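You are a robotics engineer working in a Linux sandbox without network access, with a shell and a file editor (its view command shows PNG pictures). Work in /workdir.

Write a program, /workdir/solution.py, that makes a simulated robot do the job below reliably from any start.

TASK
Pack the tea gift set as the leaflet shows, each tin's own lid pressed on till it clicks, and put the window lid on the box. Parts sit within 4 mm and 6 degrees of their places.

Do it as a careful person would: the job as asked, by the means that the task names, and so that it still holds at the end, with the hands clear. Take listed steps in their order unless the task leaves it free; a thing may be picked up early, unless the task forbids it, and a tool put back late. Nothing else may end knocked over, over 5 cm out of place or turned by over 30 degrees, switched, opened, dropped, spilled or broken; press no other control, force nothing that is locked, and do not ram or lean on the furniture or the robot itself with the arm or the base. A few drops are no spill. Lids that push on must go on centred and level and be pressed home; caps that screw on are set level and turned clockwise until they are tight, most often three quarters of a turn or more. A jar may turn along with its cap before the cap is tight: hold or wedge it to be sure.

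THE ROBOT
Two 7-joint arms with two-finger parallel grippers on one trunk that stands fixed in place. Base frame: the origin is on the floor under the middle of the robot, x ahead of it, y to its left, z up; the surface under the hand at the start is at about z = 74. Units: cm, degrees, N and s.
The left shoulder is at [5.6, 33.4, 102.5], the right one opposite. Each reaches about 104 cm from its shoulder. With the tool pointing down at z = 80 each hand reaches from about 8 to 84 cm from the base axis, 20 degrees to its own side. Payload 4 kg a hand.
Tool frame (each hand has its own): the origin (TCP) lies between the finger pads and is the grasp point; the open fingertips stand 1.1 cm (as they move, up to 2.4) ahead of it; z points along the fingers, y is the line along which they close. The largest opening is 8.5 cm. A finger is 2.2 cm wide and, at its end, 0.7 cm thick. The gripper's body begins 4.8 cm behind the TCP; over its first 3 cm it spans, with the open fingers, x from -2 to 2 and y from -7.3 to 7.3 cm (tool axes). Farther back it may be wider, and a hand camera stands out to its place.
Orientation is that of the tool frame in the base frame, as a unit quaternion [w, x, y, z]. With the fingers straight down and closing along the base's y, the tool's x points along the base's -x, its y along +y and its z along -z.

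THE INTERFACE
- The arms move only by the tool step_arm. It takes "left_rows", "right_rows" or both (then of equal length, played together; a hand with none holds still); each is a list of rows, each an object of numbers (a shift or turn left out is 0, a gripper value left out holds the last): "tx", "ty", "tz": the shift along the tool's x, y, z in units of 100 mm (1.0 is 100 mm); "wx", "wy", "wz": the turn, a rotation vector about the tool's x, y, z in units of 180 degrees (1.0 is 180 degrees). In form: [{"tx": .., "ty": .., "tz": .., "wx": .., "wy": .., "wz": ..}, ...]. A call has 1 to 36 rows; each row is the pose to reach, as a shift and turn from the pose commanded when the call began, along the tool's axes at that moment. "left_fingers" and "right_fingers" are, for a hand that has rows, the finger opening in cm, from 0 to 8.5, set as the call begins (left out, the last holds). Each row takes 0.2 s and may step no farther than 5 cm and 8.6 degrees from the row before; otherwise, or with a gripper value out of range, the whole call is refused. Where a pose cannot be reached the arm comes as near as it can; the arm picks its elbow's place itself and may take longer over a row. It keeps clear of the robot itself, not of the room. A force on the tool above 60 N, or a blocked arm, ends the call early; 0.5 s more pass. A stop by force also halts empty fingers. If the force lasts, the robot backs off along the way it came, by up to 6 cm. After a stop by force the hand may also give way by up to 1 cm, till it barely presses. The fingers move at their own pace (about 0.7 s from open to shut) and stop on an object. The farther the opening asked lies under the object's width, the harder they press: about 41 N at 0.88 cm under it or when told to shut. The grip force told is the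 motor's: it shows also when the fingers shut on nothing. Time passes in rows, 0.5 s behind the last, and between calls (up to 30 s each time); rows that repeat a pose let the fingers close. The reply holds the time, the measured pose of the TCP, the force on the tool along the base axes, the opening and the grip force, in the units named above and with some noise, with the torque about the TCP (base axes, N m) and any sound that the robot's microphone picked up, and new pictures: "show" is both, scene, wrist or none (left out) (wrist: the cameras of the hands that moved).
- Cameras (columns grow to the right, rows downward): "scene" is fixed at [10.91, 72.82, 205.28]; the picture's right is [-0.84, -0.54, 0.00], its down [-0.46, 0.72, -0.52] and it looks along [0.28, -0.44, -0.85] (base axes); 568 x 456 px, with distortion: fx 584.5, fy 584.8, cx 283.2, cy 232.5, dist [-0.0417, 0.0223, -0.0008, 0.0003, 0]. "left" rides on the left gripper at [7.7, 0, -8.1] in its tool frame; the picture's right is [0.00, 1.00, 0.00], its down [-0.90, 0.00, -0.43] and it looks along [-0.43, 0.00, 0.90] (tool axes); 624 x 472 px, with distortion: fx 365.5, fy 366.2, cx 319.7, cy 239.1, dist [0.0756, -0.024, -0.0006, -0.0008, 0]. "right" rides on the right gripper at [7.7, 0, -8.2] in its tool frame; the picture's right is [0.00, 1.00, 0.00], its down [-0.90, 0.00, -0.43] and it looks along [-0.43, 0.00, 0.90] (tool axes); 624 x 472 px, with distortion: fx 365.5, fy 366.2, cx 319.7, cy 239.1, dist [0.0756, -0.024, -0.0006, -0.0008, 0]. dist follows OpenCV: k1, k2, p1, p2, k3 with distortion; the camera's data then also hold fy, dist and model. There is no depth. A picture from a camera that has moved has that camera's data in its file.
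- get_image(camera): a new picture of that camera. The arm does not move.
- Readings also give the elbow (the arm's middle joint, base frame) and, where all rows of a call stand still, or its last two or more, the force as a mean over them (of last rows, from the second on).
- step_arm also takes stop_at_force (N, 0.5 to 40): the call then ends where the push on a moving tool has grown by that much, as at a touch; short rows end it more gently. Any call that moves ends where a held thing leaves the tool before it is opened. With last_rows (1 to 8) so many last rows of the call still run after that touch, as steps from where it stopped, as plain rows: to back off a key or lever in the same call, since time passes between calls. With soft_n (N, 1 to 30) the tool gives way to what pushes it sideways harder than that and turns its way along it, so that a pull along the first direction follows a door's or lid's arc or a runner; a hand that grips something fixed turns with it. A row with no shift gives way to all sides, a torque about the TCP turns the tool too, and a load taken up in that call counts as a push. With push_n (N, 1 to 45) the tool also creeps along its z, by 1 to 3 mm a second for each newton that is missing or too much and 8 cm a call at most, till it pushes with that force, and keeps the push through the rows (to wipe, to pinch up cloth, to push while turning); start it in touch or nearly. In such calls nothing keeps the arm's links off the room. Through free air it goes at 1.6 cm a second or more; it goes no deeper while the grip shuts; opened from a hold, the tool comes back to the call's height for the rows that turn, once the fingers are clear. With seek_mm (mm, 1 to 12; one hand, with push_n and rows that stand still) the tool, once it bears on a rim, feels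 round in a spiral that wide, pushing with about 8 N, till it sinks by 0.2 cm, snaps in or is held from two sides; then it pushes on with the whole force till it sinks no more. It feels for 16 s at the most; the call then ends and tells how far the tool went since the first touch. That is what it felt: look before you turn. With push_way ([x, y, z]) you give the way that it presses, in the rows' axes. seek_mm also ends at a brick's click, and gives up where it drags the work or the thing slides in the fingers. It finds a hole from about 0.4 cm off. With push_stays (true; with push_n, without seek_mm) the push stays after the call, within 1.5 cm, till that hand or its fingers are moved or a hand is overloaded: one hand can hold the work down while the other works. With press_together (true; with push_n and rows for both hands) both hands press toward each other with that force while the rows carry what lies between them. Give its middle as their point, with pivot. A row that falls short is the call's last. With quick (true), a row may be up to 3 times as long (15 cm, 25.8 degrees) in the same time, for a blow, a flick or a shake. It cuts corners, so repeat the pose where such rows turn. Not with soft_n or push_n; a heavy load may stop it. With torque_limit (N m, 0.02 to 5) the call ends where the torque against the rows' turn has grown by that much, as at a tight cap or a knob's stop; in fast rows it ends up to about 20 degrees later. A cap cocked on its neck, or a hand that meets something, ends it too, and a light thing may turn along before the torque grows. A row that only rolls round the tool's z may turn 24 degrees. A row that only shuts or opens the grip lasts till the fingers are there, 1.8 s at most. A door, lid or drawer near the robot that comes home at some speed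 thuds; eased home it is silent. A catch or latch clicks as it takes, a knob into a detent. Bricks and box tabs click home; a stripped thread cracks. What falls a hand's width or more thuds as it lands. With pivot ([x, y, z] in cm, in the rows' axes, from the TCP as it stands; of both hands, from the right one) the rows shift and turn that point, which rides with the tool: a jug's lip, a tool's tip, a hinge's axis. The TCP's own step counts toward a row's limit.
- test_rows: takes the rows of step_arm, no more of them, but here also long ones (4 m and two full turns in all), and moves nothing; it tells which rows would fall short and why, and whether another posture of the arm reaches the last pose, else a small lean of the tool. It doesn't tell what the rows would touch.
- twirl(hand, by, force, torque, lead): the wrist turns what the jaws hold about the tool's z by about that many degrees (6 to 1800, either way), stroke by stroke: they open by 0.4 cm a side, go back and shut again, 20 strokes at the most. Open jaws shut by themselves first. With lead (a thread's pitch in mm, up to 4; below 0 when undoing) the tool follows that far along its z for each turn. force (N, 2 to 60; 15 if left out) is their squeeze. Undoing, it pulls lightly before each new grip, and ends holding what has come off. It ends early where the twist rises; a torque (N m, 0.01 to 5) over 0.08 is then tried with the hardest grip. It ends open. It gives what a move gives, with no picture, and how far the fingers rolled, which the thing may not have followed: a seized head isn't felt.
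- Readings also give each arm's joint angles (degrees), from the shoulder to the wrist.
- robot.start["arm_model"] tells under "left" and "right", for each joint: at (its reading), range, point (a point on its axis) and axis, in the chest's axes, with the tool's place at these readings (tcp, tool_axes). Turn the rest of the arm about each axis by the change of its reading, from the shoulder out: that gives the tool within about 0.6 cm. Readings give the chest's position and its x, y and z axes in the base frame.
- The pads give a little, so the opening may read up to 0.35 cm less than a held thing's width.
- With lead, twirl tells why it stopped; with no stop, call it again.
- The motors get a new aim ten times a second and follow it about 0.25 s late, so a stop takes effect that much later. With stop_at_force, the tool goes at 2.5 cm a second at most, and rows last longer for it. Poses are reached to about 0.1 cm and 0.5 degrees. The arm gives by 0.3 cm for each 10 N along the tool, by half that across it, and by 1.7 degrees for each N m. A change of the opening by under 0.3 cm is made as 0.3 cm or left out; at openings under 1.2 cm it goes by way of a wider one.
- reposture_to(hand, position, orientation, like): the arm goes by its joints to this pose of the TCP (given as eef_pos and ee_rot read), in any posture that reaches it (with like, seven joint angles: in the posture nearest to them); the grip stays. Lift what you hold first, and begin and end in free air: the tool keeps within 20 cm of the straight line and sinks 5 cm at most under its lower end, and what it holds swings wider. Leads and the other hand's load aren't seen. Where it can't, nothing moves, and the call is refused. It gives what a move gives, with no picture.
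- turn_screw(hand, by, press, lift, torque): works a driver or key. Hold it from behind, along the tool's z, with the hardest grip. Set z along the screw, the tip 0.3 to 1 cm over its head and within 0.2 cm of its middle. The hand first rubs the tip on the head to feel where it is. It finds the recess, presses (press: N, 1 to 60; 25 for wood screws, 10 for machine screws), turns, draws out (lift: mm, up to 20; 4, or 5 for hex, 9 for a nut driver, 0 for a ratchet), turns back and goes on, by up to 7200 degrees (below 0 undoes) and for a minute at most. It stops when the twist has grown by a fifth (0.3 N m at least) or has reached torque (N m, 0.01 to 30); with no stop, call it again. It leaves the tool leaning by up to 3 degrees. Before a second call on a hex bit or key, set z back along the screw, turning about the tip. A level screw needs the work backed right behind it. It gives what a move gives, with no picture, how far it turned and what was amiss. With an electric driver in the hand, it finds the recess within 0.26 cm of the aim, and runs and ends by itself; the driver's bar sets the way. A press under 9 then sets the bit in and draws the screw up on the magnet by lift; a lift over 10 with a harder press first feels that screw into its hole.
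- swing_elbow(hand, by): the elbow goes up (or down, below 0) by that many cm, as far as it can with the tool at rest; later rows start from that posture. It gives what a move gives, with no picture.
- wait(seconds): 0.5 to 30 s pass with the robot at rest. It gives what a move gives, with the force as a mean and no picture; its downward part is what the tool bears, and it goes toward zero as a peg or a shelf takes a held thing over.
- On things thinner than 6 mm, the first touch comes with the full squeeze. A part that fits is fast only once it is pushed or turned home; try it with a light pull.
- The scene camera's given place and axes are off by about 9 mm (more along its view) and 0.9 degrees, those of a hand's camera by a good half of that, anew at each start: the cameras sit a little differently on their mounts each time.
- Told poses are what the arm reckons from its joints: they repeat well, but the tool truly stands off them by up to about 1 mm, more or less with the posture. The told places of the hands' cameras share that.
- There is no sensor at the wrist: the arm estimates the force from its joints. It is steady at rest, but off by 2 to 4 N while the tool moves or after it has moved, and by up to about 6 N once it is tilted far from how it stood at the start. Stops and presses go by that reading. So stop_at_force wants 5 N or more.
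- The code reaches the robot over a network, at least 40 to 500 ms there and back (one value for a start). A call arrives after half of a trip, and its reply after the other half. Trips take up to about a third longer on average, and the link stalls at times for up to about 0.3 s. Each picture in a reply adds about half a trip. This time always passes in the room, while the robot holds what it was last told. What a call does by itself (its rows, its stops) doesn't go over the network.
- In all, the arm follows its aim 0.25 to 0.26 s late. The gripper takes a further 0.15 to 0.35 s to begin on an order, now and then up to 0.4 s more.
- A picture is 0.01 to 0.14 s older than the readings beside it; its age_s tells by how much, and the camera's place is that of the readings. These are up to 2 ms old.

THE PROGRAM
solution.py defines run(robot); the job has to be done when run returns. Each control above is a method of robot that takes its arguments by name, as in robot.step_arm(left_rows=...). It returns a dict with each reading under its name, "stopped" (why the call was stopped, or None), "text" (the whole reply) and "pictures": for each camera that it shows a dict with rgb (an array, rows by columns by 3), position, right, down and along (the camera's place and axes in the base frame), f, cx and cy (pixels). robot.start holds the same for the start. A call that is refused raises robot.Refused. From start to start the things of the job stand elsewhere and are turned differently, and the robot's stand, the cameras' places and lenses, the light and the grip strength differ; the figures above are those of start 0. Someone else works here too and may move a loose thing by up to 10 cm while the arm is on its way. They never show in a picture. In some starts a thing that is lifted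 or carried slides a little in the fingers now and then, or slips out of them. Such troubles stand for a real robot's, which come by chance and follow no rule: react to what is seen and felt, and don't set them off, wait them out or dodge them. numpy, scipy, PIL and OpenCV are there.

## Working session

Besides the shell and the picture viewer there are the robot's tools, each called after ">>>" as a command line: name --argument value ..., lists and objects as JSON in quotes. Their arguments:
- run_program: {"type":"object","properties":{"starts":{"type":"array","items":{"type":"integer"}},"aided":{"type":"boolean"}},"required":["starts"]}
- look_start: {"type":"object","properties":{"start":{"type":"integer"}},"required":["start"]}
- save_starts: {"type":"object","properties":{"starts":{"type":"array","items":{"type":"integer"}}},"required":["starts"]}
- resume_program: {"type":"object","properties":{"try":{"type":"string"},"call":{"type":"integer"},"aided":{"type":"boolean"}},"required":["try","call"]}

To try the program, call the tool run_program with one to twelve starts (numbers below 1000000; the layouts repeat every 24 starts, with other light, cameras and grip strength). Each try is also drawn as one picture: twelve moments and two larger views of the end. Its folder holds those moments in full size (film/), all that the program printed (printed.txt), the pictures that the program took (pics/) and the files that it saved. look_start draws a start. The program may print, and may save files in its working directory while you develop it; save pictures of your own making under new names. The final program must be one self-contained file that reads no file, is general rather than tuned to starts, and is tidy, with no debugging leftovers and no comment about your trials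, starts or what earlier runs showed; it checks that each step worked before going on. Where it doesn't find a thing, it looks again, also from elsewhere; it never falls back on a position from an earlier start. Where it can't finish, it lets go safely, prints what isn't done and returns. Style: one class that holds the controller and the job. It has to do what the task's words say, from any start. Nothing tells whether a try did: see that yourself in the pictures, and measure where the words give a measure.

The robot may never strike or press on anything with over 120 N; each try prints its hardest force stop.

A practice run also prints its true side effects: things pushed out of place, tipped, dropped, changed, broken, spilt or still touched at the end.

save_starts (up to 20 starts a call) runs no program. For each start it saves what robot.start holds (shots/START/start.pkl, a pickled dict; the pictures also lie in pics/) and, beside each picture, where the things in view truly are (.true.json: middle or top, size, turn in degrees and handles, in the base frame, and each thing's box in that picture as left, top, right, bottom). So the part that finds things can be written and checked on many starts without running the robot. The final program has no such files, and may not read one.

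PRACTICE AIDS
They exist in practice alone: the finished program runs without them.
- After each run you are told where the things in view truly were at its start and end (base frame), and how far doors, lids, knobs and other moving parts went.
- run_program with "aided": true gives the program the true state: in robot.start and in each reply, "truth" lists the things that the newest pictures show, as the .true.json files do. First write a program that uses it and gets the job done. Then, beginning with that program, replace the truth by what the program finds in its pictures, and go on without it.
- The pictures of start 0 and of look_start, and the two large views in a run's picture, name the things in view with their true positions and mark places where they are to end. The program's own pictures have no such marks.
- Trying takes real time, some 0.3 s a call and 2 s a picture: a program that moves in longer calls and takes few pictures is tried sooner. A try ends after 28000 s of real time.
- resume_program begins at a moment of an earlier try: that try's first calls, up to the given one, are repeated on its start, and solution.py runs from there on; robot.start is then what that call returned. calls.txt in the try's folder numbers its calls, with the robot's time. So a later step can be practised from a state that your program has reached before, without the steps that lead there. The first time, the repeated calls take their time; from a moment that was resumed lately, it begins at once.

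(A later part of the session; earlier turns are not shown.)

```bash
cd /workdir && sed -n 330,760p solution.py
```

```text
    view.zoom = 1 + correction[6] / 100


def project(view, points):
    local = (points - view.camera[:3, 3]) @ view.camera[:3, :3]
    depth = np.maximum(local[..., 2], 0.5)
    x, y = local[..., 0] / depth, local[..., 1] / depth
    k1, k2, p1, p2 = view.distortion[:4]
    r2 = np.minimum(x * x + y * y, 1.6)
    radial = 1 + k1 * r2 + k2 * r2 * r2
    bent = np.stack([x * radial + 2 * p1 * x * y + p2 * (r2 + 2 * x * x),
                     y * radial + p1 * (r2 + 2 * y * y) + 2 * p2 * x * y], -1)
    return bent * view.focal * view.zoom + view.centre


def sample(image, pixels):
    """The image's values at an array of pixels (rows, columns, 2); zero outside of it."""
    return cv2.remap(image, np.clip(pixels, -9999, 9999).astype(np.float32), None, cv2.INTER_LINEAR)


def table_colour(picture):
    """The table's colour in this camera and light: the commonest one in the middle of the work area."""
    view = make_view(picture, TABLE_RGB, np.zeros(7))
    pixels = sample(picture["rgb"], project(view, grid(38, 78, -40, 40, 2) + (0, 0, TABLE_Z))).reshape(-1, 3)
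    likely = like_colour(pixels, TABLE_RGB, 0.6) & (pixels.max(1) > 50)
    return pixels[np.argmax(likely * like_colour(pixels, pixels[:, None], 0.16).sum(1))]


def hull_mask(view, pieces, margin=0):
    """The pixels that convex pieces, given by their corners, cover."""
    mask = np.zeros(view.clear.shape, np.uint8)
    for corners in pieces:
        cv2.fillConvexPoly(mask, cv2.convexHull(project(view, corners).round().astype(np.int32)), 1)
    return cv2.dilate(mask, np.ones((2 * margin + 1,) * 2, np.uint8)) > 0


def without(view, mask):
    """The same view with more of it hidden."""
    return Record(**{**vars(view), "clear": view.clear * ~mask})


def past(view, parts):
    """The same view without what these parts cover."""
    return without(view, hull_mask(view, [apply(part.pose, piece) for part in parts for piece in OPAQUE[part.kind]], 4))


def colour_mask(view, names):
    if names not in view.masks:
        hue, saturation, value = cv2.split(view.hsv)
        mask = np.zeros(hue.shape, bool)
        for h0, h1, s0, s1, v0, v1 in (row for name in names for row in COLOURS[name]):
            mask |= (((hue - h0) % 360 <= h1 - h0) & (saturation >= s0) & (saturation <= s1 + 0.01)
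                     & (value >= v0) & (value <= v1))
        view.masks[names] = mask.astype(np.float32)
    return view.masks[names]


def colour_votes(views, names, points):
    """For each point, how many views show one of these colours there, and how many can tell."""
    hits = seen = 0
    for view in views:
        pixels = project(view, points)
        clear, hit = sample(view.clear, pixels), sample(colour_mask(view, names), pixels)
        hits = hits + clear * hit
        seen = seen + clear * np.maximum(hit, 1 - sample(colour_mask(view, ("glare",)), pixels))
    return hits, seen


def colour_share(views, names, points):
    hits, seen = colour_votes(views, names, points[None])
    return hits.sum() / max(seen.sum(), 1e-6)


# ---------------------------------------------------------------------------------- edge models

def edge(points, tangents, change=ANY):
    """Rows of point, tangent and the change of colour toward the tangent's left."""
    return np.c_[points, tangents, np.tile(change, (len(points), 1))]


def strip(size, width, z, change, centre=(0, 0), count=48):
    """Both edges of a narrow band that stands out from what lies beside it."""
    return np.vstack([edge(*ring(np.add(size, side * width / 2), z, centre, count), side * change)
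                      for side in (1, -1)])


def pocket_edges(kind, centre, z):
    return edge(*ring(POCKET_SIZE[kind], z, centre), -BRIGHT)


def lid_ring():
    return strip((1.63,), 0.15, 1.3, GOLD, count=22)


def silhouette(kind, view, pose, count=56):
    hull = cv2.convexHull(project(view, apply(pose, BODY[kind])).astype(np.float32), returnPoints=False)
    path = BODY[kind][np.r_[hull[:, 0], hull[0]]]
    sides = np.diff(path, axis=0)
    ends = np.r_[0, np.cumsum(norm(sides, axis=1))]
    at = (np.arange(count) + 0.5) * ends[-1] / count
    k = np.searchsorted(ends, at) - 1
    tangents = sides[k] / norm(sides[k], axis=1, keepdims=True)
    return edge(path[k] + (at - ends[k])[:, None] * tangents, tangents)


def edges_of(kind, view, pose):
    """The edges that a part of this kind shows in a view, in its own frame."""
    if kind == "box":
        return strip((13.85, 6.95), 0.32, 4, BRIGHT, count=120)
    if kind == "foam":
        return np.vstack([edge(*ring(footprint(kind), FOAM_HEIGHT, count=140), BRIGHT)]
                         + [pocket_edges(*pocket, FOAM_HEIGHT)[::2] for pocket in pockets()])
    if kind == "cover":
        return np.vstack([edge(*ring(footprint(kind), 4, count=100))]
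                         + [strip((4.7, 6.2), 0.24, 4, GOLD_ON_RED, (x, 0), 60) for x in (-8.5, 8.5)])
    if kind == "leaflet":
        half, up = SHEET_WIDTH / 2, np.linspace(0.5, 20, 30)
        rising = np.tile(on_sheet(0, 1) - on_sheet(0, 0), (len(up), 1))
        return np.vstack([edge(on_sheet(np.linspace(-half, half, 40), 0), [(1, 0, 0)] * 40, BRIGHT),
                          edge(on_sheet(half, up), rising, BRIGHT), edge(on_sheet(-half, up), -rising, BRIGHT)])
    edges = [silhouette(kind, view, pose)]
    eye = apply(inv(pose), view.camera[:3, 3])
    if kind == "lid" and eye[2] > 0.4 * norm(eye):
        edges.append(lid_ring())
    elif kind == "lid" and eye[2] < 0:
        floor = edge(*ring((2.35,), 1.2, count=24))
        through_mouth = floor[:, :2] + (eye[:2] - floor[:, :2]) * 1.2 / (1.2 - eye[2])
        edges += [edge(*ring((2.43,), 0, count=24)), floor[norm(through_mouth, axis=1) < 2.1]]
    elif kind == "cup" and eye[2] > 3.8:
        edges.append(strip((2.145,), 0.26, 3.8, PALE, count=36))
    elif kind == "scoop":
        # Its ends are open: past one that faces away, the trough's bottom is the outline.
        edges = [edges[0][(edges[0][:, 2] < 1.8) | (abs(edges[0][:, 3]) > 0.5)]]
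        x, y = np.linspace(-3.8, 3.8, 14), np.linspace(-0.6, 0.6, 7)
        edges += [edge(np.c_[x, np.full(14, wall + side * 0.14), np.full(14, 1.9)], [(1, 0, 0)] * 14, -side * BRIGHT)
                  for wall in (-1.19, 1.19) for side in (1, -1)]
        edges += [edge(np.c_[np.full(7, end), y, 0.28 + 0.6 * y ** 2], np.c_[0 * y, np.ones(7), 1.2 * y])
                  for end in (-4, 4) if eye[0] / end < 1]
    elif kind == "tin":
        if eye[2] > 5.2:
            edges.append(edge(*ring((2.12,), 5.2, count=32), -PALE))
        for z, side in itertools.product((0.55, 3.6), (1, -1)):
            line = edge(*ring((2.5,), z + side * 0.06), -side * GOLD)
            sight = eye - line[:, :3]
            edges.append(line[(line[:, :2] * sight[:, :2]).sum(1) / 2.5 > 0.3 * norm(sight, axis=1)])
    return np.vstack(edges)


# ---------------------------------------------------------------------------------- edge fitting

def probe(view, edges, pose, nudges, offsets):
    """Looks across each visible model edge: where it lies, how it moves, what edges the picture has."""
    points = apply(pose, edges[:, :3])
    at = project(view, points)
    burnt = sample(colour_mask(view, ("glare",)), at + [[(3, 0)], [(-3, 0)], [(0, 3)], [(0, -3)]]).min(0)
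    seen = (sample(view.clear, at[None])[0] > 0.99) & (burnt < 0.5)
    if view.foam is not None:
        local = apply(inv(view.foam), points)
        seen &= (outside(local, footprint("foam")) > 0) | (local[:, 2] > FOAM_HEIGHT - 0.05)
    if not seen.any():
        return None
    edges, at = edges[seen], at[seen]
    along = project(view, apply(pose, edges[:, :3] + 0.01 * edges[:, 3:6])) - at
    normal = along[:, ::-1] * (1, -1) / (norm(along, axis=1, keepdims=True) + 1e-9)
    slopes = np.stack([((project(view, apply(pose @ nudge, edges[:, :3])) - at) * normal).sum(1) * 100
                       for nudge in nudges], 1)
    line = at[:, None] + offsets[None, :, None] * normal[:, None]
    change = sample(view.rgb, line + normal[:, None]) - sample(view.rgb, line - normal[:, None])
    wanted = edges[:, None, 6:]
    contrast = np.where(wanted.any(2), np.maximum((change * wanted).sum(2), 0), norm(change, axis=2))
    before, after = np.roll(contrast, 1, 1), np.roll(contrast, -1, 1)
    peak = (contrast > before) & (contrast >= after) & (contrast > 7) & (sample(view.clear, line) > 0.99)
    peak[:, [0, -1]] = False
    exact = offsets + 0.25 * (before - after) / np.minimum(before - 2 * contrast + after, -1e-6)
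    return edges[:, :3], at, normal, slopes, peak * contrast / (contrast + 20), exact


def best_shift(slopes, strength, offsets, width):
    """The move, within `width` of the span, that puts the most model edges on picture edges."""
    random, rows = np.random.default_rng(0), np.arange(len(slopes))
    best = np.zeros(slopes.shape[1])
    scans = np.vstack([np.outer(np.linspace(-2, 2, 81), axis) for axis in np.eye(len(best))])
    for share in (1, 0.6, 0.35, 0.2, 0.1):
        blur = max(1.5, 0.15 * share * width * np.percentile(norm(slopes, axis=1), 80))
        support = np.minimum(gaussian_filter1d(strength, blur, axis=1, mode="constant") * blur * 2.5, 0.9)
        tries = np.vstack([scans, random.uniform(-share, share, (700, len(best)))])
        moves = np.clip(best + tries * width, -width, width)
        columns = np.clip((moves @ slopes.T - offsets[0]) * 2 + 0.5, 0, len(offsets) - 1).astype(int)
        best = moves[np.argmax(support[rows, columns].mean(1) * (1 - 0.03 * (moves ** 2).sum(1)))]
    return best


def fit(views, model, pose, span, pivot=np.eye(4)):
    """Moves `pose` till the model's edges lie on the views'.

    `model` is a kind of part or an array of edges. `span` bounds three shifts, three turns and, for a
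    soft thing, a squash and a shear, all in the frame `pivot`. The result's quality is the share of the
    edges in sight that were found.
    """
    axes = np.diag(np.r_[span, 0.0, 0.0][:8])[np.nonzero(span)[0]]

    def move(by):
        shift, turn, strain = np.split(by @ axes, (3, 6))
        return pivot @ frame(shift, turn) @ strained(*strain) @ inv(pivot)

    nudges = [move(row / 100) for row in np.eye(len(axes))]
    moved = np.zeros(len(axes))
    for width, reach in ((1, 40), (0.3, 16), (0, 6), (0, 5), (0, 4)):
        offsets = np.arange(-reach, reach + 0.1, 0.5)
        probes = [(view, probe(view, edges_of(model, view, pose) if isinstance(model, str) else model,
                               pose, nudges, offsets)) for view in views]
        probes = [(view, found) for view, found in probes if found]
        if sum(len(found[0]) for _, found in probes) < 16:
            return Record(pose=pose, quality=0.0, matches=[])
        points, at, normal, slopes, strength, exact = map(np.concatenate, zip(*(f for _, f in probes)))
        if width:
            step = best_shift(slopes, strength, offsets, width)
        else:
            nearest = (np.arange(len(at)), np.argmax(strength * np.exp(-(offsets / 3) ** 2), axis=1))
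            miss, trust = exact[nearest] * (strength[nearest] > 0), strength[nearest]
            step = np.zeros(len(axes))
            for _ in range(5):
                weighted = slopes.T * trust / (1 + (miss - slopes @ step) ** 2) * min(1, 60 / len(at))
                step = np.linalg.solve(weighted @ slopes + 4 * np.eye(len(axes)), weighted @ miss - 4 * moved)
        pose, moved = pose @ move(step), moved + step
    good = (trust > 0) & (abs(miss - slopes @ step) < 1.6)
    owner = np.concatenate([np.full(len(found[0]), k) for k, (_, found) in enumerate(probes)])
    pixels = at + miss[:, None] * normal
    matches = [(view, *(array[good & (owner == k)] for array in (points, pixels, normal)))
               for k, (view, _) in enumerate(probes)]
    return Record(pose=pose, quality=good.mean(), matches=matches)


def fit_widely(views, model, pose, span, pivot=np.eye(4)):
    """The best of a fit close to the pose and of fits farther out."""
    fits = [fit(views, model, pose, np.multiply(span, share), pivot) for share in (0.4, 1, 2)]
    return max(zip(fits, (0.04, 0.02, 0)), key=lambda pair: pair[0].quality + pair[1])[0]


def solve_camera(matches, pose, correction):
    """The camera correction and box pose that explain the box's edges in all views, and the worst miss."""
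    def misses(values):
        box = pose @ upright(values[7], values[8], 0, values[9])
        for view, points, pixels, normal in matches:
            set_camera(view, values[:7])
            yield ((project(view, apply(box, points)) - pixels) * normal).sum(1)

    spread = np.array([0.5, 0.5, 0.7, 0.5, 0.5, 0.5, 0.3])
    values = least_squares(lambda v: np.concatenate([*misses(v), 2 * v[:7] / spread]),
                           np.r_[correction, 0, 0, 0], loss="soft_l1").x
    worst = max(np.percentile(abs(miss), 70) for miss in misses(values))
    return values[:7], pose @ upright(values[7], values[8], 0, values[9]), worst


# ---------------------------------------------------------------------------------- finding parts

def colours_of(part):
    if part.kind in ("tin", "lid"):
        extra = {"tin": ("tea", "black"), "lid": ("grey",) if part.tea == "smoked" else ()}[part.kind]
        return (TEA_COLOUR[part.tea],) + extra
    return ({"cup": "cup", "cover": "red", "leaflet": "paper"}.get(part.kind, "yellow"),)


def pattern(kind, points):
    """Seen from above: where a part shows its colour, where it does not, and at what height."""
    if kind == "leaflet":
        beyond = outside(points, (SHEET_WIDTH / 2, 0.9), (0, 0.9))
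        return beyond < 0, (beyond > 0.8) & (beyond < 3) & (points[..., 1] < 1.8), 1.2
    beyond = outside(points, footprint(kind))
    if kind == "box":
        return abs(beyond + 0.6) < 0.35, (abs(beyond - 1.8) < 0.8) | (abs(beyond + 3) < 0.8), 3.7
    gaps = {"foam": [(POCKET_SIZE[k], at) for k, at in pockets() if k != "scoop"],
            "cover": [((4.2, 5.7), (x, 0)) for x in (-8.5, 8.5)]}.get(kind, [])
    within = np.min([outside(points, *gap) for gap in gaps] + [np.ones_like(beyond)], axis=0)
    level = PROFILE[kind][-1][-1] * (1 if gaps else 0.7)
    return (beyond < -0.1) & (within > 0.1), (abs(beyond - 1.1) < 0.6) | (within < -0.9), level


def grid(x0, x1, y0, y1, cell):
    x, y = np.meshgrid(np.arange(x0, x1 + 1e-6, cell), np.arange(y0, y1 + 1e-6, cell))
    return np.stack([x, y, 0 * x], -1)


def candidates(views, kind, colours, foot, count):
    """The upright poses at this height where the views best show a part's pattern."""
    x0, x1, y0, y1 = WORK_AREA
    small = kind in ROUND or kind == "scoop"
    cell, radius = (0.3, 6) if small else (0.5, 24 if kind == "leaflet" else 19)
    local = grid(-radius, radius, -radius, radius, cell)
    ground = grid(x0 - radius, x1 + radius, y0 - radius, y1 + radius, cell)
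    hits, seen = colour_votes(views, colours, ground + (0, 0, foot + pattern(kind, local)[2]))
    votes = ((2 * hits - seen) / np.maximum(seen, 1)).astype(np.float32)
    yaws = {"foam": range(0, 360, 3), "leaflet": range(-120, -59, 2), "scoop": range(0, 180, 8)}.get(
        kind, [0] if kind in ROUND else range(0, 180, 3))
    best = best_yaw = -np.inf
    for yaw in yaws:
        own, other, _ = pattern(kind, apply(upright(0, 0, 0, -yaw), local))
        score = cv2.matchTemplate(votes, (own / own.sum() - other / other.sum()).astype(np.float32) / 2,
                                  cv2.TM_CCORR)
        best, best_yaw = np.maximum(best, score), np.where(score > best, yaw, best_yaw)
    poses = []
    while len(poses) < count and best.max() > 0.2:
        row, column = np.unravel_index(np.argmax(best), best.shape)
        poses.append(upright(x0 + column * cell, y0 + row * cell, foot, best_yaw[row, column]))
        cv2.circle(best, (int(column), int(row)), round(3 / cell), 0, -1)
    return poses


def shows_ring(views, pose):
    """Whether the gold ring on the top of a lid at this pose is there."""
    return fit(views, lid_ring(), pose, (0.1, 0.1, 0, 0, 0, 0)).quality > 0.25


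def looks_like(part, views, pose):
    """Whether the colours at a pose are those of this part."""
    if part.kind not in ROUND:
        return True
    if upturned(part.kind, pose) and shows_ring(views, flipped("lid", pose)):
        return False
    top = PROFILE[part.kind][-1][1]
    face = apply(pose, np.vstack([ring((r,), top / 2 if toppled(pose) else top)[0] for r in (0.5, 0.9, 1.2)]))
    if part.kind != "tin":
        side = apply(pose, ring((footprint(part.kind)[0] - 0.15,), top - 0.6)[0])
        return colour_share(views, colours_of(part), np.vstack([face, side])) > 0.4
    wall = apply(pose, np.vstack([ring((r,), z)[0] for r, z in ((2.2, 5.1), (2.35, 4.3), (2.4, 3), (2.4, 1.5))]))
    shares = {tea: 0.06 if tea == "smoked" else colour_share(views, (colour,), wall)
              for tea, colour in TEA_COLOUR.items()}
    if max(shares, key=shares.get) != part.tea:
        return False
    if toppled(pose):
        return colour_share(views, colours_of(part), wall) > 0.4
    mouth = apply(pose, ring((1.63,), top)[0])
    return (colour_share(views, ("tea", "black"), face) > 0.7
            and colour_share(views, ("yellow",), np.vstack([face, mouth])) < 0.05)


def fit_freely(views, kind, guess, turn):
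    """Fits a part that may be anywhere near the guess and aslant; it may be turned by `turn` on the table."""
    rough = fit_widely(views, kind, guess, (0.8, 0.8, 0.8, 9, 9, turn), level_axes(kind, guess))
    return fit(views, kind, rough.pose, (0.4, 0.4, 0.5, 4, 4, min(turn, 5)), level_axes(kind, rough.pose))


def fit_tipped(views, kind, guess, angle):
    """Fits a round part that has tipped by about this angle, whichever way."""
    lying = [tipped(kind, guess, heading, angle) for heading in range(0, 360, 30 if angle < 180 else 360)]
    rough = max((fit(views, kind, pose, (1, 1, 0, 0, 0, 15), level_axes(kind, pose)) for pose in lying),
                key=lambda found: found.quality)
    return fit_freely(views, kind, rough.pose, 8)


def locate(part, views, fallen=False):
    """The poses at which the views show this part, the surest first.

    It is sought upright on the table and, if it may have fallen, also on other things and toppled.
    """
    kind, colours = part.kind, colours_of(part)
    fitter, yaw, count = (fit, 0, 8) if kind in ROUND else (fit_widely, 5, 3)
    guesses = candidates(views, kind, colours, TABLE_Z, count)
    if fallen and kind == "lid":
        guesses += [flipped(kind, guess) for guess in guesses]
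    fits = [fitter(views, kind, guess, (1, 1, 0, 0, 0, yaw)) for guess in guesses]
    for foot in TABLE_Z + np.arange(0, 6, 1.4) if fallen else ():
        for guess in candidates(views, kind, colours, foot, count):
            fits.append(fit_freely(views, kind, guess, yaw))
            if kind in FALLS and looks_like(part, views, tipped(kind, guess, 0, 90)):
                fits += [fit_tipped(views, kind, guess, angle) for angle in FALLS[kind]]
    fits.sort(key=lambda found: -found.quality - 0.12 * flat_on_table(kind, found.pose) - 0.04 * found.pose[2, 2])
    return [found.pose for found in fits if found.quality > (0.42 if kind in ROUND and on_table(found.pose) else 0.5)
            and (on_table(found.pose) or len(found.matches) > 1 and lowest_of(kind, found.pose) > TABLE_Z - 0.4)
            and looks_like(part, views, found.pose)]


def rim_matches(views, guess):
    """The box's rim as found in each view on its own, for cameras that aren't calibrated yet."""
    matches = []
    for view in views:
        rough = fit([view], "box", guess, (2.2, 2.2, 1.5, 0, 0, 3))
        fine = fit([view], "box", rough.pose, (0.3, 0.3, 0.5, 1.5, 1.5, 0.7))
        matches += fine.matches if fine.quality > 0.7 else []
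    return matches


def read_order(views, leaflet):
    """The teas from left to right in the leaflet's view from above, or None if it can't be read."""
    spots, tints = grid(-0.45, 0.45, -0.45, 0.45, 0.15).reshape(-1, 3), []
    for x, _ in TIN_POCKETS:
        points = apply(leaflet, on_sheet(13.45 + 0.42 * x + spots[:, 0], 6.1 + spots[:, 1]))[None]
        colours = np.vstack([sample(view.rgb, project(view, points))[sample(view.clear, project(view, points)) > 0.99]
                             for view in views])
        if not len(colours):
            return None
        tints.append(np.median(colours / (colours.sum(1, keepdims=True) + 1), axis=0))
    misses = norm(np.array(tints)[:, None] - list(PRINTED_TINT.values()), axis=2)
    places, teas = linear_sum_assignment(misses)
    return [list(PRINTED_TINT)[k] for k in teas] if misses[places, teas].mean() < 0.08 else None
# ---------------------------------------------------------------------------------- planning

def azimuth(hand, poses):
    return np.degrees(np.arctan2(poses[..., 1, 3] - SHOULDER[hand][1], poses[..., 0, 3] - SHOULDER[hand][0]))


def twist(hand, poses):
    """How far the wrist is rolled from where its camera stands out away from the shoulder."""
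    return wrap(SIDE[hand] * (yaw_of(poses) + 180 - azimuth(hand, poses)) + 23) - 23


def between(hand, start, goal, shares):
    """Tool poses on the straight way from start to goal, rolling the way that the wrist allows."""
    roll = SIDE[hand] * (twist(hand, goal) - twist(hand, start)) + azimuth(hand, goal) - azimuth(hand, start)
    lean = turn_of(inv(start) @ upright(0, 0, 0, -roll) @ goal)
    poses = np.array([upright(0, 0, 0, share * roll) @ start @ frame(turn=share * lean) for share in shares])
    poses[:, :3, 3] = start[:3, 3] + np.outer(shares, goal[:3, 3] - start[:3, 3])
    return poses, abs(roll) + norm(lean)


def clearance(poses, spheres, obstacles):
    """For each tool pose, the least room between spheres that ride with the tool and the obstacles."""
    points = spheres[:, :3] @ poses[:, :3, :3].transpose(0, 2, 1) + poses[:, None, :3, 3]
    room = np.full(len(poses), 9.0)
    for part in obstacles:
        local = apply(inv(part.pose), points)
        if part.kind == "leaflet":
            slope = np.radians(SHEET_SLOPE)
            beside = outside(local, (SHEET_WIDTH / 2, SHEET_DEPTH / 2), (0, SHEET_DEPTH / 2))
            above = local[..., 2] * np.cos(slope) - local[..., 1] * np.sin(slope)
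        elif part.kind == "box":
            beside, above = abs(outside(local, (14.05, 7.15))) - 0.35, local[..., 2] - 4
        else:
            half = height(part.kind) / 2
            beside, above = outside(local, footprint(part.kind)), abs(local[..., 2] - half) - half
        gaps = np.where((beside > 0) & (above > 0), np.hypot(beside, above), np.maximum(beside, above))
```

```bash
cd /workdir && sed -n 760,1130p solution.py
```

```text
        gaps = np.where((beside > 0) & (above > 0), np.hypot(beside, above), np.maximum(beside, above))
        room = np.minimum(room, (gaps - spheres[:, 3]).min(1) - (0.8 if part.kind == "leaflet" else 0))
    return room


def strain(hand, poses):
    """How unwelcome tool poses are to the arm; infinite where it can't take them."""
    wrist = poses[:, :3, 3] - WRIST_LENGTH * poses[:, :3, 2] - SHOULDER[hand]
    reach, roll = norm(wrist, axis=1), twist(hand, poses)
    # With the elbow on top, neither the upper arm should stand upright nor the wrist be straight.
    along = (UPPER_ARM ** 2 - FOREARM ** 2 + reach ** 2) / (2 * reach)
    rise = np.arcsin(wrist[:, 2] / reach) + np.arccos(np.clip(along / UPPER_ARM, -1, 1))
    level = wrist[:, :2] / norm(wrist[:, :2], axis=1, keepdims=True)
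    forearm = wrist - UPPER_ARM * np.c_[level * np.cos(rise)[:, None], np.sin(rise)]
    bend = np.degrees(np.arccos((forearm * poses[:, :3, 2]).sum(1) / norm(forearm, axis=1)))
    cost = (0.02 * reach + 0.3 * np.maximum(abs(reach - 50) - 17, 0) + 0.002 * abs(roll + 23)
            + 0.2 * np.maximum(np.degrees(rise) - 72, 0) + 0.2 * np.maximum(22 - bend, 0))
    return np.where((reach > 27) & (reach < 72.3) & (roll > -175) & (roll < 130), cost, np.inf)


def effort(hand, poses, gap, obstacles):
    """The cost of coming down on tool poses from the height of travel."""
    spheres = hand_spheres(gap)
    room = clearance(poses, spheres, obstacles)
    lowest = (poses[:, 2, :3] @ spheres[:, :3].T - spheres[:, 3]).min(1) + poses[:, 2, 3]
    crowding = np.where((room > 0.03) & (lowest > TABLE_Z), 3 * np.maximum(0.7 - room, 0), np.inf)
    return np.maximum(strain(hand, poses), strain(hand, raised(poses, 6))) + crowding + 15 * abs(poses[:, 2, 1])


def holds(kind):
    """The ways to hold a part: the tool's pose in the part's frame, the width, and the part's lean when set down."""
    grips, lowest, tilts = GRIPS[kind]
    for (x, y, heading, width), tilt in itertools.product(grips, tilts):
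        pad = lowest + 0.5 * np.cos(np.radians(tilt)) + 1.1 * np.sin(np.radians(tilt))
        tool = frame((x, y, pad)) @ tool_axes(heading, tilt) @ frame((0, 0, 0.5 - tip_reach(width)))
        yield Record(tool=tool, width=width, lean=np.eye(4), cost=0.05 * tilt + 10 / width)


def righting_holds(kind):
    """The ways to hold a toppled part: across, to turn it up as far as the tool tilts, or end to end, to move it."""
    middle, width = frame((0, 0, height(kind) / 2)), 2 * footprint(kind)[0] - 0.2 * (kind == "cup")
    pad = frame((0, 0, 1.2 - tip_reach(width)))
    for tilt in range(-90, 211, 10):
        lean = tilt - np.clip(tilt, -20, 70)
        yield Record(tool=middle @ tool_axes(0, tilt) @ pad, width=width, lean=frame(turn=(0, lean, 0)),
                     cost=0.12 * abs(lean))
    for tilt, side in itertools.product(TILTS, (90, -90)):
        yield Record(tool=middle @ frame(turn=(side, 0, 0)) @ tool_axes(0, tilt) @ pad, width=height(kind),
                     lean=frame(turn=(-side, 0, 0)), cost=12)


def holds_for(part):
    """The ways to hold a part as it lies."""
    if upturned(part.kind, part.pose):
        over = flipped("lid", np.eye(4))
        return [Record(tool=over @ hold.tool, width=hold.width, lean=over, cost=hold.cost) for hold in holds("lid")]
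    return (righting_holds if toppled(part.pose) else holds)(part.kind)


def variants(kind, pose):
    """The poses that are the same as this one for a part of this kind."""
    step = 6 if kind in ROUND else 360 if kind == "foam" else 180
    return np.array([pose @ upright(0, 0, 0, yaw) for yaw in range(0, 360, step)])


def best_variant(hand, kind, pose, hold, gap, obstacles):
    """The cost and the variant of a part's pose that suits a hand with this hold best."""
    poses = variants(kind, pose)
    costs = effort(hand, poses @ hold.tool, gap, obstacles)
    return costs.min(), poses[np.argmin(costs)]


def route(hand, start, goal, spheres, obstacles):
    """Stations from start to goal; where the straight way is barred, they swerve toward the robot."""
    best = None
    for limit in (999, 74, 68, 62, 56, 50, 44):
        first, last = (shifted(pose, (min(limit - pose[0, 3], 0), 0, 0)) for pose in (start, goal))
        stations = [start, first, last, goal]
        path = np.vstack([between(hand, a, b, np.linspace(0, 1, 14))[0] for a, b in zip(stations, stations[1:])])
        reach = norm(path[:, :3, 3] - WRIST_LENGTH * path[:, :3, 2] - SHOULDER[hand], axis=1)
        room = np.minimum(clearance(path, spheres, obstacles), 73 - reach)
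        margin = room.min() - min(room[0], room[-1], 2)
        if best is None or margin > best[0] + 0.2:
            best = margin, stations[1:]
    return best[1]


def end_first(target, end, above):
    """The foam's pose with one end (1 or -1) dipped to this height above its seat; its sides enter like scissors."""
    return target @ frame((13.42 * end, 0, above), (0, 6 * end, 0)) @ frame((-13.6 * end, 0, 0))


def parked(hand):
    return shifted(tool_axes(0, 0), (48, 52 * SIDE[hand], 98))


def camera_over(hand, point, roll, tilt, distance):
    """The tool pose whose camera has this point in the free part of its picture."""
    pose = tool_axes(azimuth(hand, frame(point)) + SIDE[hand] * roll, tilt)
    return shifted(pose, point - apply(pose, CAMERA_PLACE + distance * np.array([-0.3, 0, 0.954])))


# ---------------------------------------------------------------------------------- the robot

def new_part(kind, name, tea=None, pocket=(0, 0)):
    return Record(kind=kind, name=name, tea=tea, pocket=pocket, pose=None, packed=False)


class TeaSetPacker:
    """Drives the arms and does the job. A step that doesn't work raises RuntimeError."""

    def __init__(self, robot):
        self.robot, self.reply = robot, robot.start
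        self.aim = {hand: self.tool(hand) for hand in SIDE}
        self.correction = {hand: np.zeros(7) for hand in SIDE}
        self.table_rgb = {}
        self.working = None
        self.load = None
        self.ground = []
        self.nudges = itertools.cycle((4, -5, 0, 7))
        self.clicked = False
        self.box, self.leaflet = new_part("box", "box"), new_part("leaflet", "leaflet")
        self.foam, self.cover = new_part("foam", "foam insert"), new_part("cover", "window lid")
        self.tins = {tea: new_part("tin", f"{tea} tin", tea) for tea in TEA_COLOUR}
        self.lids = {tea: new_part("lid", f"{tea} lid", tea) for tea in TEA_COLOUR}
        self.cups = [new_part("cup", f"cup {n + 1}", pocket=at) for n, at in enumerate(CUP_POCKETS)]
        self.scoop = new_part("scoop", "scoop", pocket=SCOOP_POCKET)
        self.parts = [self.foam, *self.tins.values(), *self.lids.values(), *self.cups, self.scoop, self.cover]

    # ------------------------------------------------------------------------------ moving

    def tool(self, hand):
        w, x, y, z = self.reply[f"{hand}_ee_rot"]
        return frame(self.reply[f"{hand}_eef_pos"], Rotation.from_quat([x, y, z, w]).as_rotvec(degrees=True))

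    def gap(self, hand):
        return self.reply[f"{hand}_finger_gap"]

    def obstacles(self, but=None):
        return [part for part in (self.box, self.leaflet, *self.parts) if part is not but and part.pose is not None]

    def call(self, control, **arguments):
        try:
            self.reply = control(**arguments)
        except self.robot.Refused as refusal:
            raise RuntimeError(f"a move was refused: {refusal}") from refusal
        self.clicked |= "snap" in str(self.reply.get("heard"))

    def play(self, hand, poses, fingers=None, look=False, **options):
        """Runs through poses in one call and keeps track of the commanded pose. Tells why it stopped."""
        steps = inv(self.aim[hand]) @ np.array([*poses, poses[-1]])
        rows = [dict(zip(("tx", "ty", "tz", "wx", "wy", "wz"), map(float, (*step[:3, 3] / 10, *turn_of(step) / 180))))
                for step in steps]
        if fingers is not None:
            options[f"{hand}_fingers"] = float(np.clip(fingers, 0, 8.5))
        self.call(self.robot.step_arm, **{f"{hand}_rows": rows}, show="wrist" if look else "none", **options)
        self.aim[hand], stopped = poses[-1], self.reply["stopped"]
        if stopped and "left the tool" in stopped:
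            if self.load:
                self.load.part.pose = self.tool(hand) @ inv(self.load.hold.tool)
            self.aim[hand], self.load = self.tool(hand), None
            raise RuntimeError("it slipped out of the fingers")
        return stopped

    def glide(self, hand, goal, fingers=None, look=False):
        """Moves straight through free air, starting and ending gently."""
        start = self.aim[hand]
        distance, angle = norm(goal[:3, 3] - start[:3, 3]), between(hand, start, goal, [1])[1]
        legs = int(max(distance / 90, angle / 160)) + 1
        share = np.linspace(0, 1, int(1.5 * max(distance / 4.5, angle / 8) / legs) + 3)[1:]
        for leg in range(legs):
            poses = between(hand, start, goal, (leg + share * share * (3 - 2 * share)) / legs)[0]
            stopped = self.play(hand, poses, fingers, look and leg == legs - 1)
            miss = inv(self.aim[hand]) @ self.tool(hand)
            weight = 1 if norm(miss[:3, 3]) > 0.25 else 0.5
            self.aim[hand] = self.aim[hand] @ frame(weight * miss[:3, 3], weight * turn_of(miss))
            if stopped or norm(miss[:3, 3]) > 1.2 or norm(turn_of(miss)) > 5:
                raise RuntimeError(f"the {hand} hand didn't get where it was sent")

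    def swing(self, hand, goal):
        """Takes an empty hand to a pose high above the table by its joints, into an easy posture."""
        x, y, z, w = map(float, Rotation.from_matrix(goal[:3, :3]).as_quat())
        try:
            self.call(self.robot.reposture_to, hand=hand, position=goal[:3, 3].tolist(), orientation=[w, x, y, z],
                      like=EASY_POSTURE)
            self.aim[hand] = self.tool(hand)
        except RuntimeError:
            self.glide(hand, goal)

    def lower(self, hand, goal, look=False):
        """Comes straight down to the goal, slowly at the end, and stops at a touch. Tells whether it did."""
        drop = self.aim[hand][2, 3] - goal[2, 3]
        poses = [raised(goal, z) for z in (*np.arange(drop - 0.5, 1.1, -0.5), 1, 0.7, 0.45, 0.2) if z < drop]
        touched = self.play(hand, [*poses[-34:], goal], look=look, stop_at_force=7)
        if touched:
            self.aim[hand] = raised(goal, self.tool(hand)[2, 3] - goal[2, 3])
        return bool(touched)

    def feel_along(self, hand, stations):
        """Moves slowly through stations and stops at a firm touch."""
        stations = [self.aim[hand], *stations]
        poses = np.vstack([between(hand, a, b, (0.25, 0.5, 0.75, 1, 1))[0] for a, b in zip(stations, stations[1:])])
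        if self.play(hand, poses, stop_at_force=12):
            self.aim[hand] = self.tool(hand)

    def aloft(self, pose):
        """The same tool pose at the height at which the fingers and their load clear the things below."""
        held = self.load and self.load.part
        if held:
            lowest = lowest_of(held.kind, pose @ inv(self.load.hold.tool))
        else:
            lowest = pose[2, 3] + 2.4 * pose[2, 2] - 1.1 * abs(pose[2, 0])
        tops = [top_of(part) + 0.9 for part in self.parts if part is not held and part.pose is not None]
        return raised(pose, max([TRAVEL_Z, *tops]) - lowest)

    def rise(self, hand):
        above = self.aloft(self.aim[hand])
        if above[2, 3] > self.aim[hand][2, 3] + 0.3:
            self.glide(hand, above)

    def spheres(self, hand):
        """The hand and its load, for judging the room around them."""
        spheres = hand_spheres(self.gap(hand))
        if not self.load:
            return spheres
        size, top = footprint(self.load.part.kind), PROFILE[self.load.part.kind][-1][-1]
        skin = np.vstack([ring(np.multiply(size, share), z, count=count)[0]
                          for share, z, count in ((0.2, 0, 8), (0.6, 0, 20), (1, 0, 32), (1, top, 32))])
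        return np.vstack([spheres, np.c_[apply(inv(self.load.hold.tool), skin), np.zeros(len(skin))]])

    def use(self, hand):
        """Has the other hand make way."""
        if self.working not in (None, hand):
            self.park(self.working)
        self.working = hand

    def travel(self, hand, goal, fingers=None, look=False):
        """Goes to a pose at or above the height of travel."""
        self.use(hand)
        self.rise(hand)
        fixtures = [part for part in self.obstacles() if part is self.leaflet]
        *stations, goal = route(hand, self.aim[hand], goal, self.spheres(hand), fixtures)
        for station in stations:
            if min(apart(station, self.aim[hand]), apart(station, goal)) > 0.5:
                self.glide(hand, station, fingers)
        self.glide(hand, goal, fingers, look)

    def park(self, hand):
        """Takes a hand out of the way and unwinds its arm."""
        try:
            self.travel(hand, parked(hand))
        except RuntimeError:
            self.glide(hand, raised(self.aim[hand], 8))
        if np.abs(np.subtract(self.reply[f"{hand}_joint angles"], EASY_POSTURE)).max() > 35:
            self.swing(hand, parked(hand))
        self.working = None

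    # ------------------------------------------------------------------------------ looking

    def view(self, hand):
        """The newest picture of a hand's camera, without what the fingers and the packed foam hide."""
        picture = self.reply["pictures"][hand]
        if hand not in self.table_rgb:
            self.table_rgb[hand] = table_colour(picture)
        view = make_view(picture, self.table_rgb[hand], self.correction[hand])
        view.foam = self.foam.pose if self.foam.packed else None
        fingers = [apply(self.tool(hand), piece) for piece in finger_pieces(self.gap(hand))]
        return without(view, hull_mask(view, fingers, 7 if self.correction[hand].any() else 25))

    def look_at(self, hand, pose, roll, tilt, distance):
        """A picture of a place, with the tool rolled and tilted as nearly as asked as the arm does with ease."""
        options = np.array(list(itertools.product(roll + np.arange(-60, 61, 15), range(0, 51, 10))))
        poses = np.array([camera_over(hand, pose[:3, 3], *option, distance) for option in options])
        costs = effort(hand, poses, 8.5, self.obstacles()) + abs(options - (roll, tilt)) @ (0.03, 0.05)
        try:
            self.travel(hand, poses[np.argmin(costs)], fingers=8.5, look=True)
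        except RuntimeError:
            self.play(hand, [self.aim[hand]], look=True)
        return self.view(hand)

    def overview(self, hand, nudge=0):
        """Pictures of a hand's half of the table from high above."""
        if self.aim[hand][2, 3] < 96:
            self.park(hand)
        self.use(hand)
        views = []
        for x, y in ((38.6, 13), (38.6, 45), (68.6, 45), (68.6, 13)):
            self.swing(hand, shifted(tool_axes(0, 25.6), (x - nudge, SIDE[hand] * (y + nudge), 111.3)))
            self.play(hand, [self.aim[hand]] * (1 if self.gap(hand) > 8.3 else 5), fingers=8.5, look=True)
            views.append(self.view(hand))
        return views

    def calibrate(self, hand, views):
        """Measures how a hand's camera sits on its mount, from the box's rim seen from several sides."""
        for turn in (0, -30, 20):
            guesses = candidates(views, "box", ("yellow",), TABLE_Z, 6)
            guesses += [] if self.box.pose is None else [self.box.pose]
            box = max(guesses, key=lambda guess: sum(len(m[1]) for m in rim_matches(views, guess)), default=None)
            if box is None or not rim_matches(views, box):
                views = self.overview(hand, 5) + self.overview(hand, -12)
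                continue
            views = views + [self.look_at(hand, raised(box, RIM_HEIGHT), roll + turn, 10, distance)
                             for roll, distance in ((70, 33), (-20, 25), (-110, 30))]
            correction, worst = self.correction[hand], np.inf
            for _ in range(2):
                matches = rim_matches(views, box)
                if len(matches) >= 4:
                    correction, box, worst = solve_camera(matches, box, correction)
                for view in views:
                    set_camera(view, correction)
            if worst < 3:
                self.correction[hand], self.box.pose = correction, box
                return
            views = self.overview(hand, 3)
        raise RuntimeError("the box wasn't found")

    def find(self, part, views, fallen=False):
        """Looks for a loose part in the views and notes its pose. Tells whether it was there."""
        others = self.obstacles(but=part)
        for pose in locate(part, views, fallen):
            taken = (part.kind, "leaflet", "box") if on_table(pose) else (part.kind, "leaflet")
            sunk = toppled(pose) and clearance(pose[None], np.array([(0, 0, height(part.kind) / 2, 0)]), others) < 0
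            if not sunk and not any(covers(other, pose) for other in others if other.kind in taken):
                part.pose = pose
                return True
        return False

    def take_stock(self, views, lost=None):
        """Finds the box and the loose parts anew; a lost one may lie anywhere."""
        for box in locate(self.box, views)[:1]:
            self.move_box(min(variants("box", box), key=lambda pose: norm(turn_of(inv(pose) @ self.box.pose))))
        loose = sorted((part for part in self.parts if not part.packed), key=lambda part: part is lost)
        for part in loose:
            part.pose = None
        for part in loose:
            self.find(part, views, fallen=part is lost)

    def look_round(self):
        """Pictures of the whole table, each time from other places."""
        nudge, hands = next(self.nudges), sorted(SIDE, key=lambda hand: hand != self.working)
        return [view for hand in hands for view in self.overview(hand, nudge)]

    def read_leaflet(self, views):
        """Gives the teas their pockets in the leaflet's order and turns the plan of the box as it shows."""
        for _ in range(4):
            order = self.find(self.leaflet, views) and read_order(views, self.leaflet.pose)
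            if order:
                for tea, pocket in zip(order, TIN_POCKETS):
                    self.tins[tea].pocket = self.lids[tea].pocket = pocket
                self.box.pose = min(variants("box", self.box.pose),
                                    key=lambda pose: abs(wrap(yaw_of(pose) - yaw_of(self.leaflet.pose))))
                return
            views = self.look_round()
        raise RuntimeError("the leaflet can't be read")

    def survey(self):
        """Calibrates the cameras, reads the leaflet and finds the parts."""
        views = []
        for hand in SIDE:
            self.swing(hand, parked(hand))
        for hand in SIDE:
            own = self.overview(hand)
            self.calibrate(hand, own)
            views += own
        self.read_leaflet(views)
        self.take_stock(views)
        if any(part.pose is None for part in self.parts):
            self.take_stock(views + self.look_round())
        places = np.array([part.pose[:2, 3] for part in self.obstacles(but=self.leaflet)], np.float32)
        self.ground = [(x, y) for x, y, _ in grid(*WORK_AREA, 3).reshape(-1, 3)
                       if cv2.pointPolygonTest(cv2.convexHull(places), (x, y), True) > -1.5]
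```

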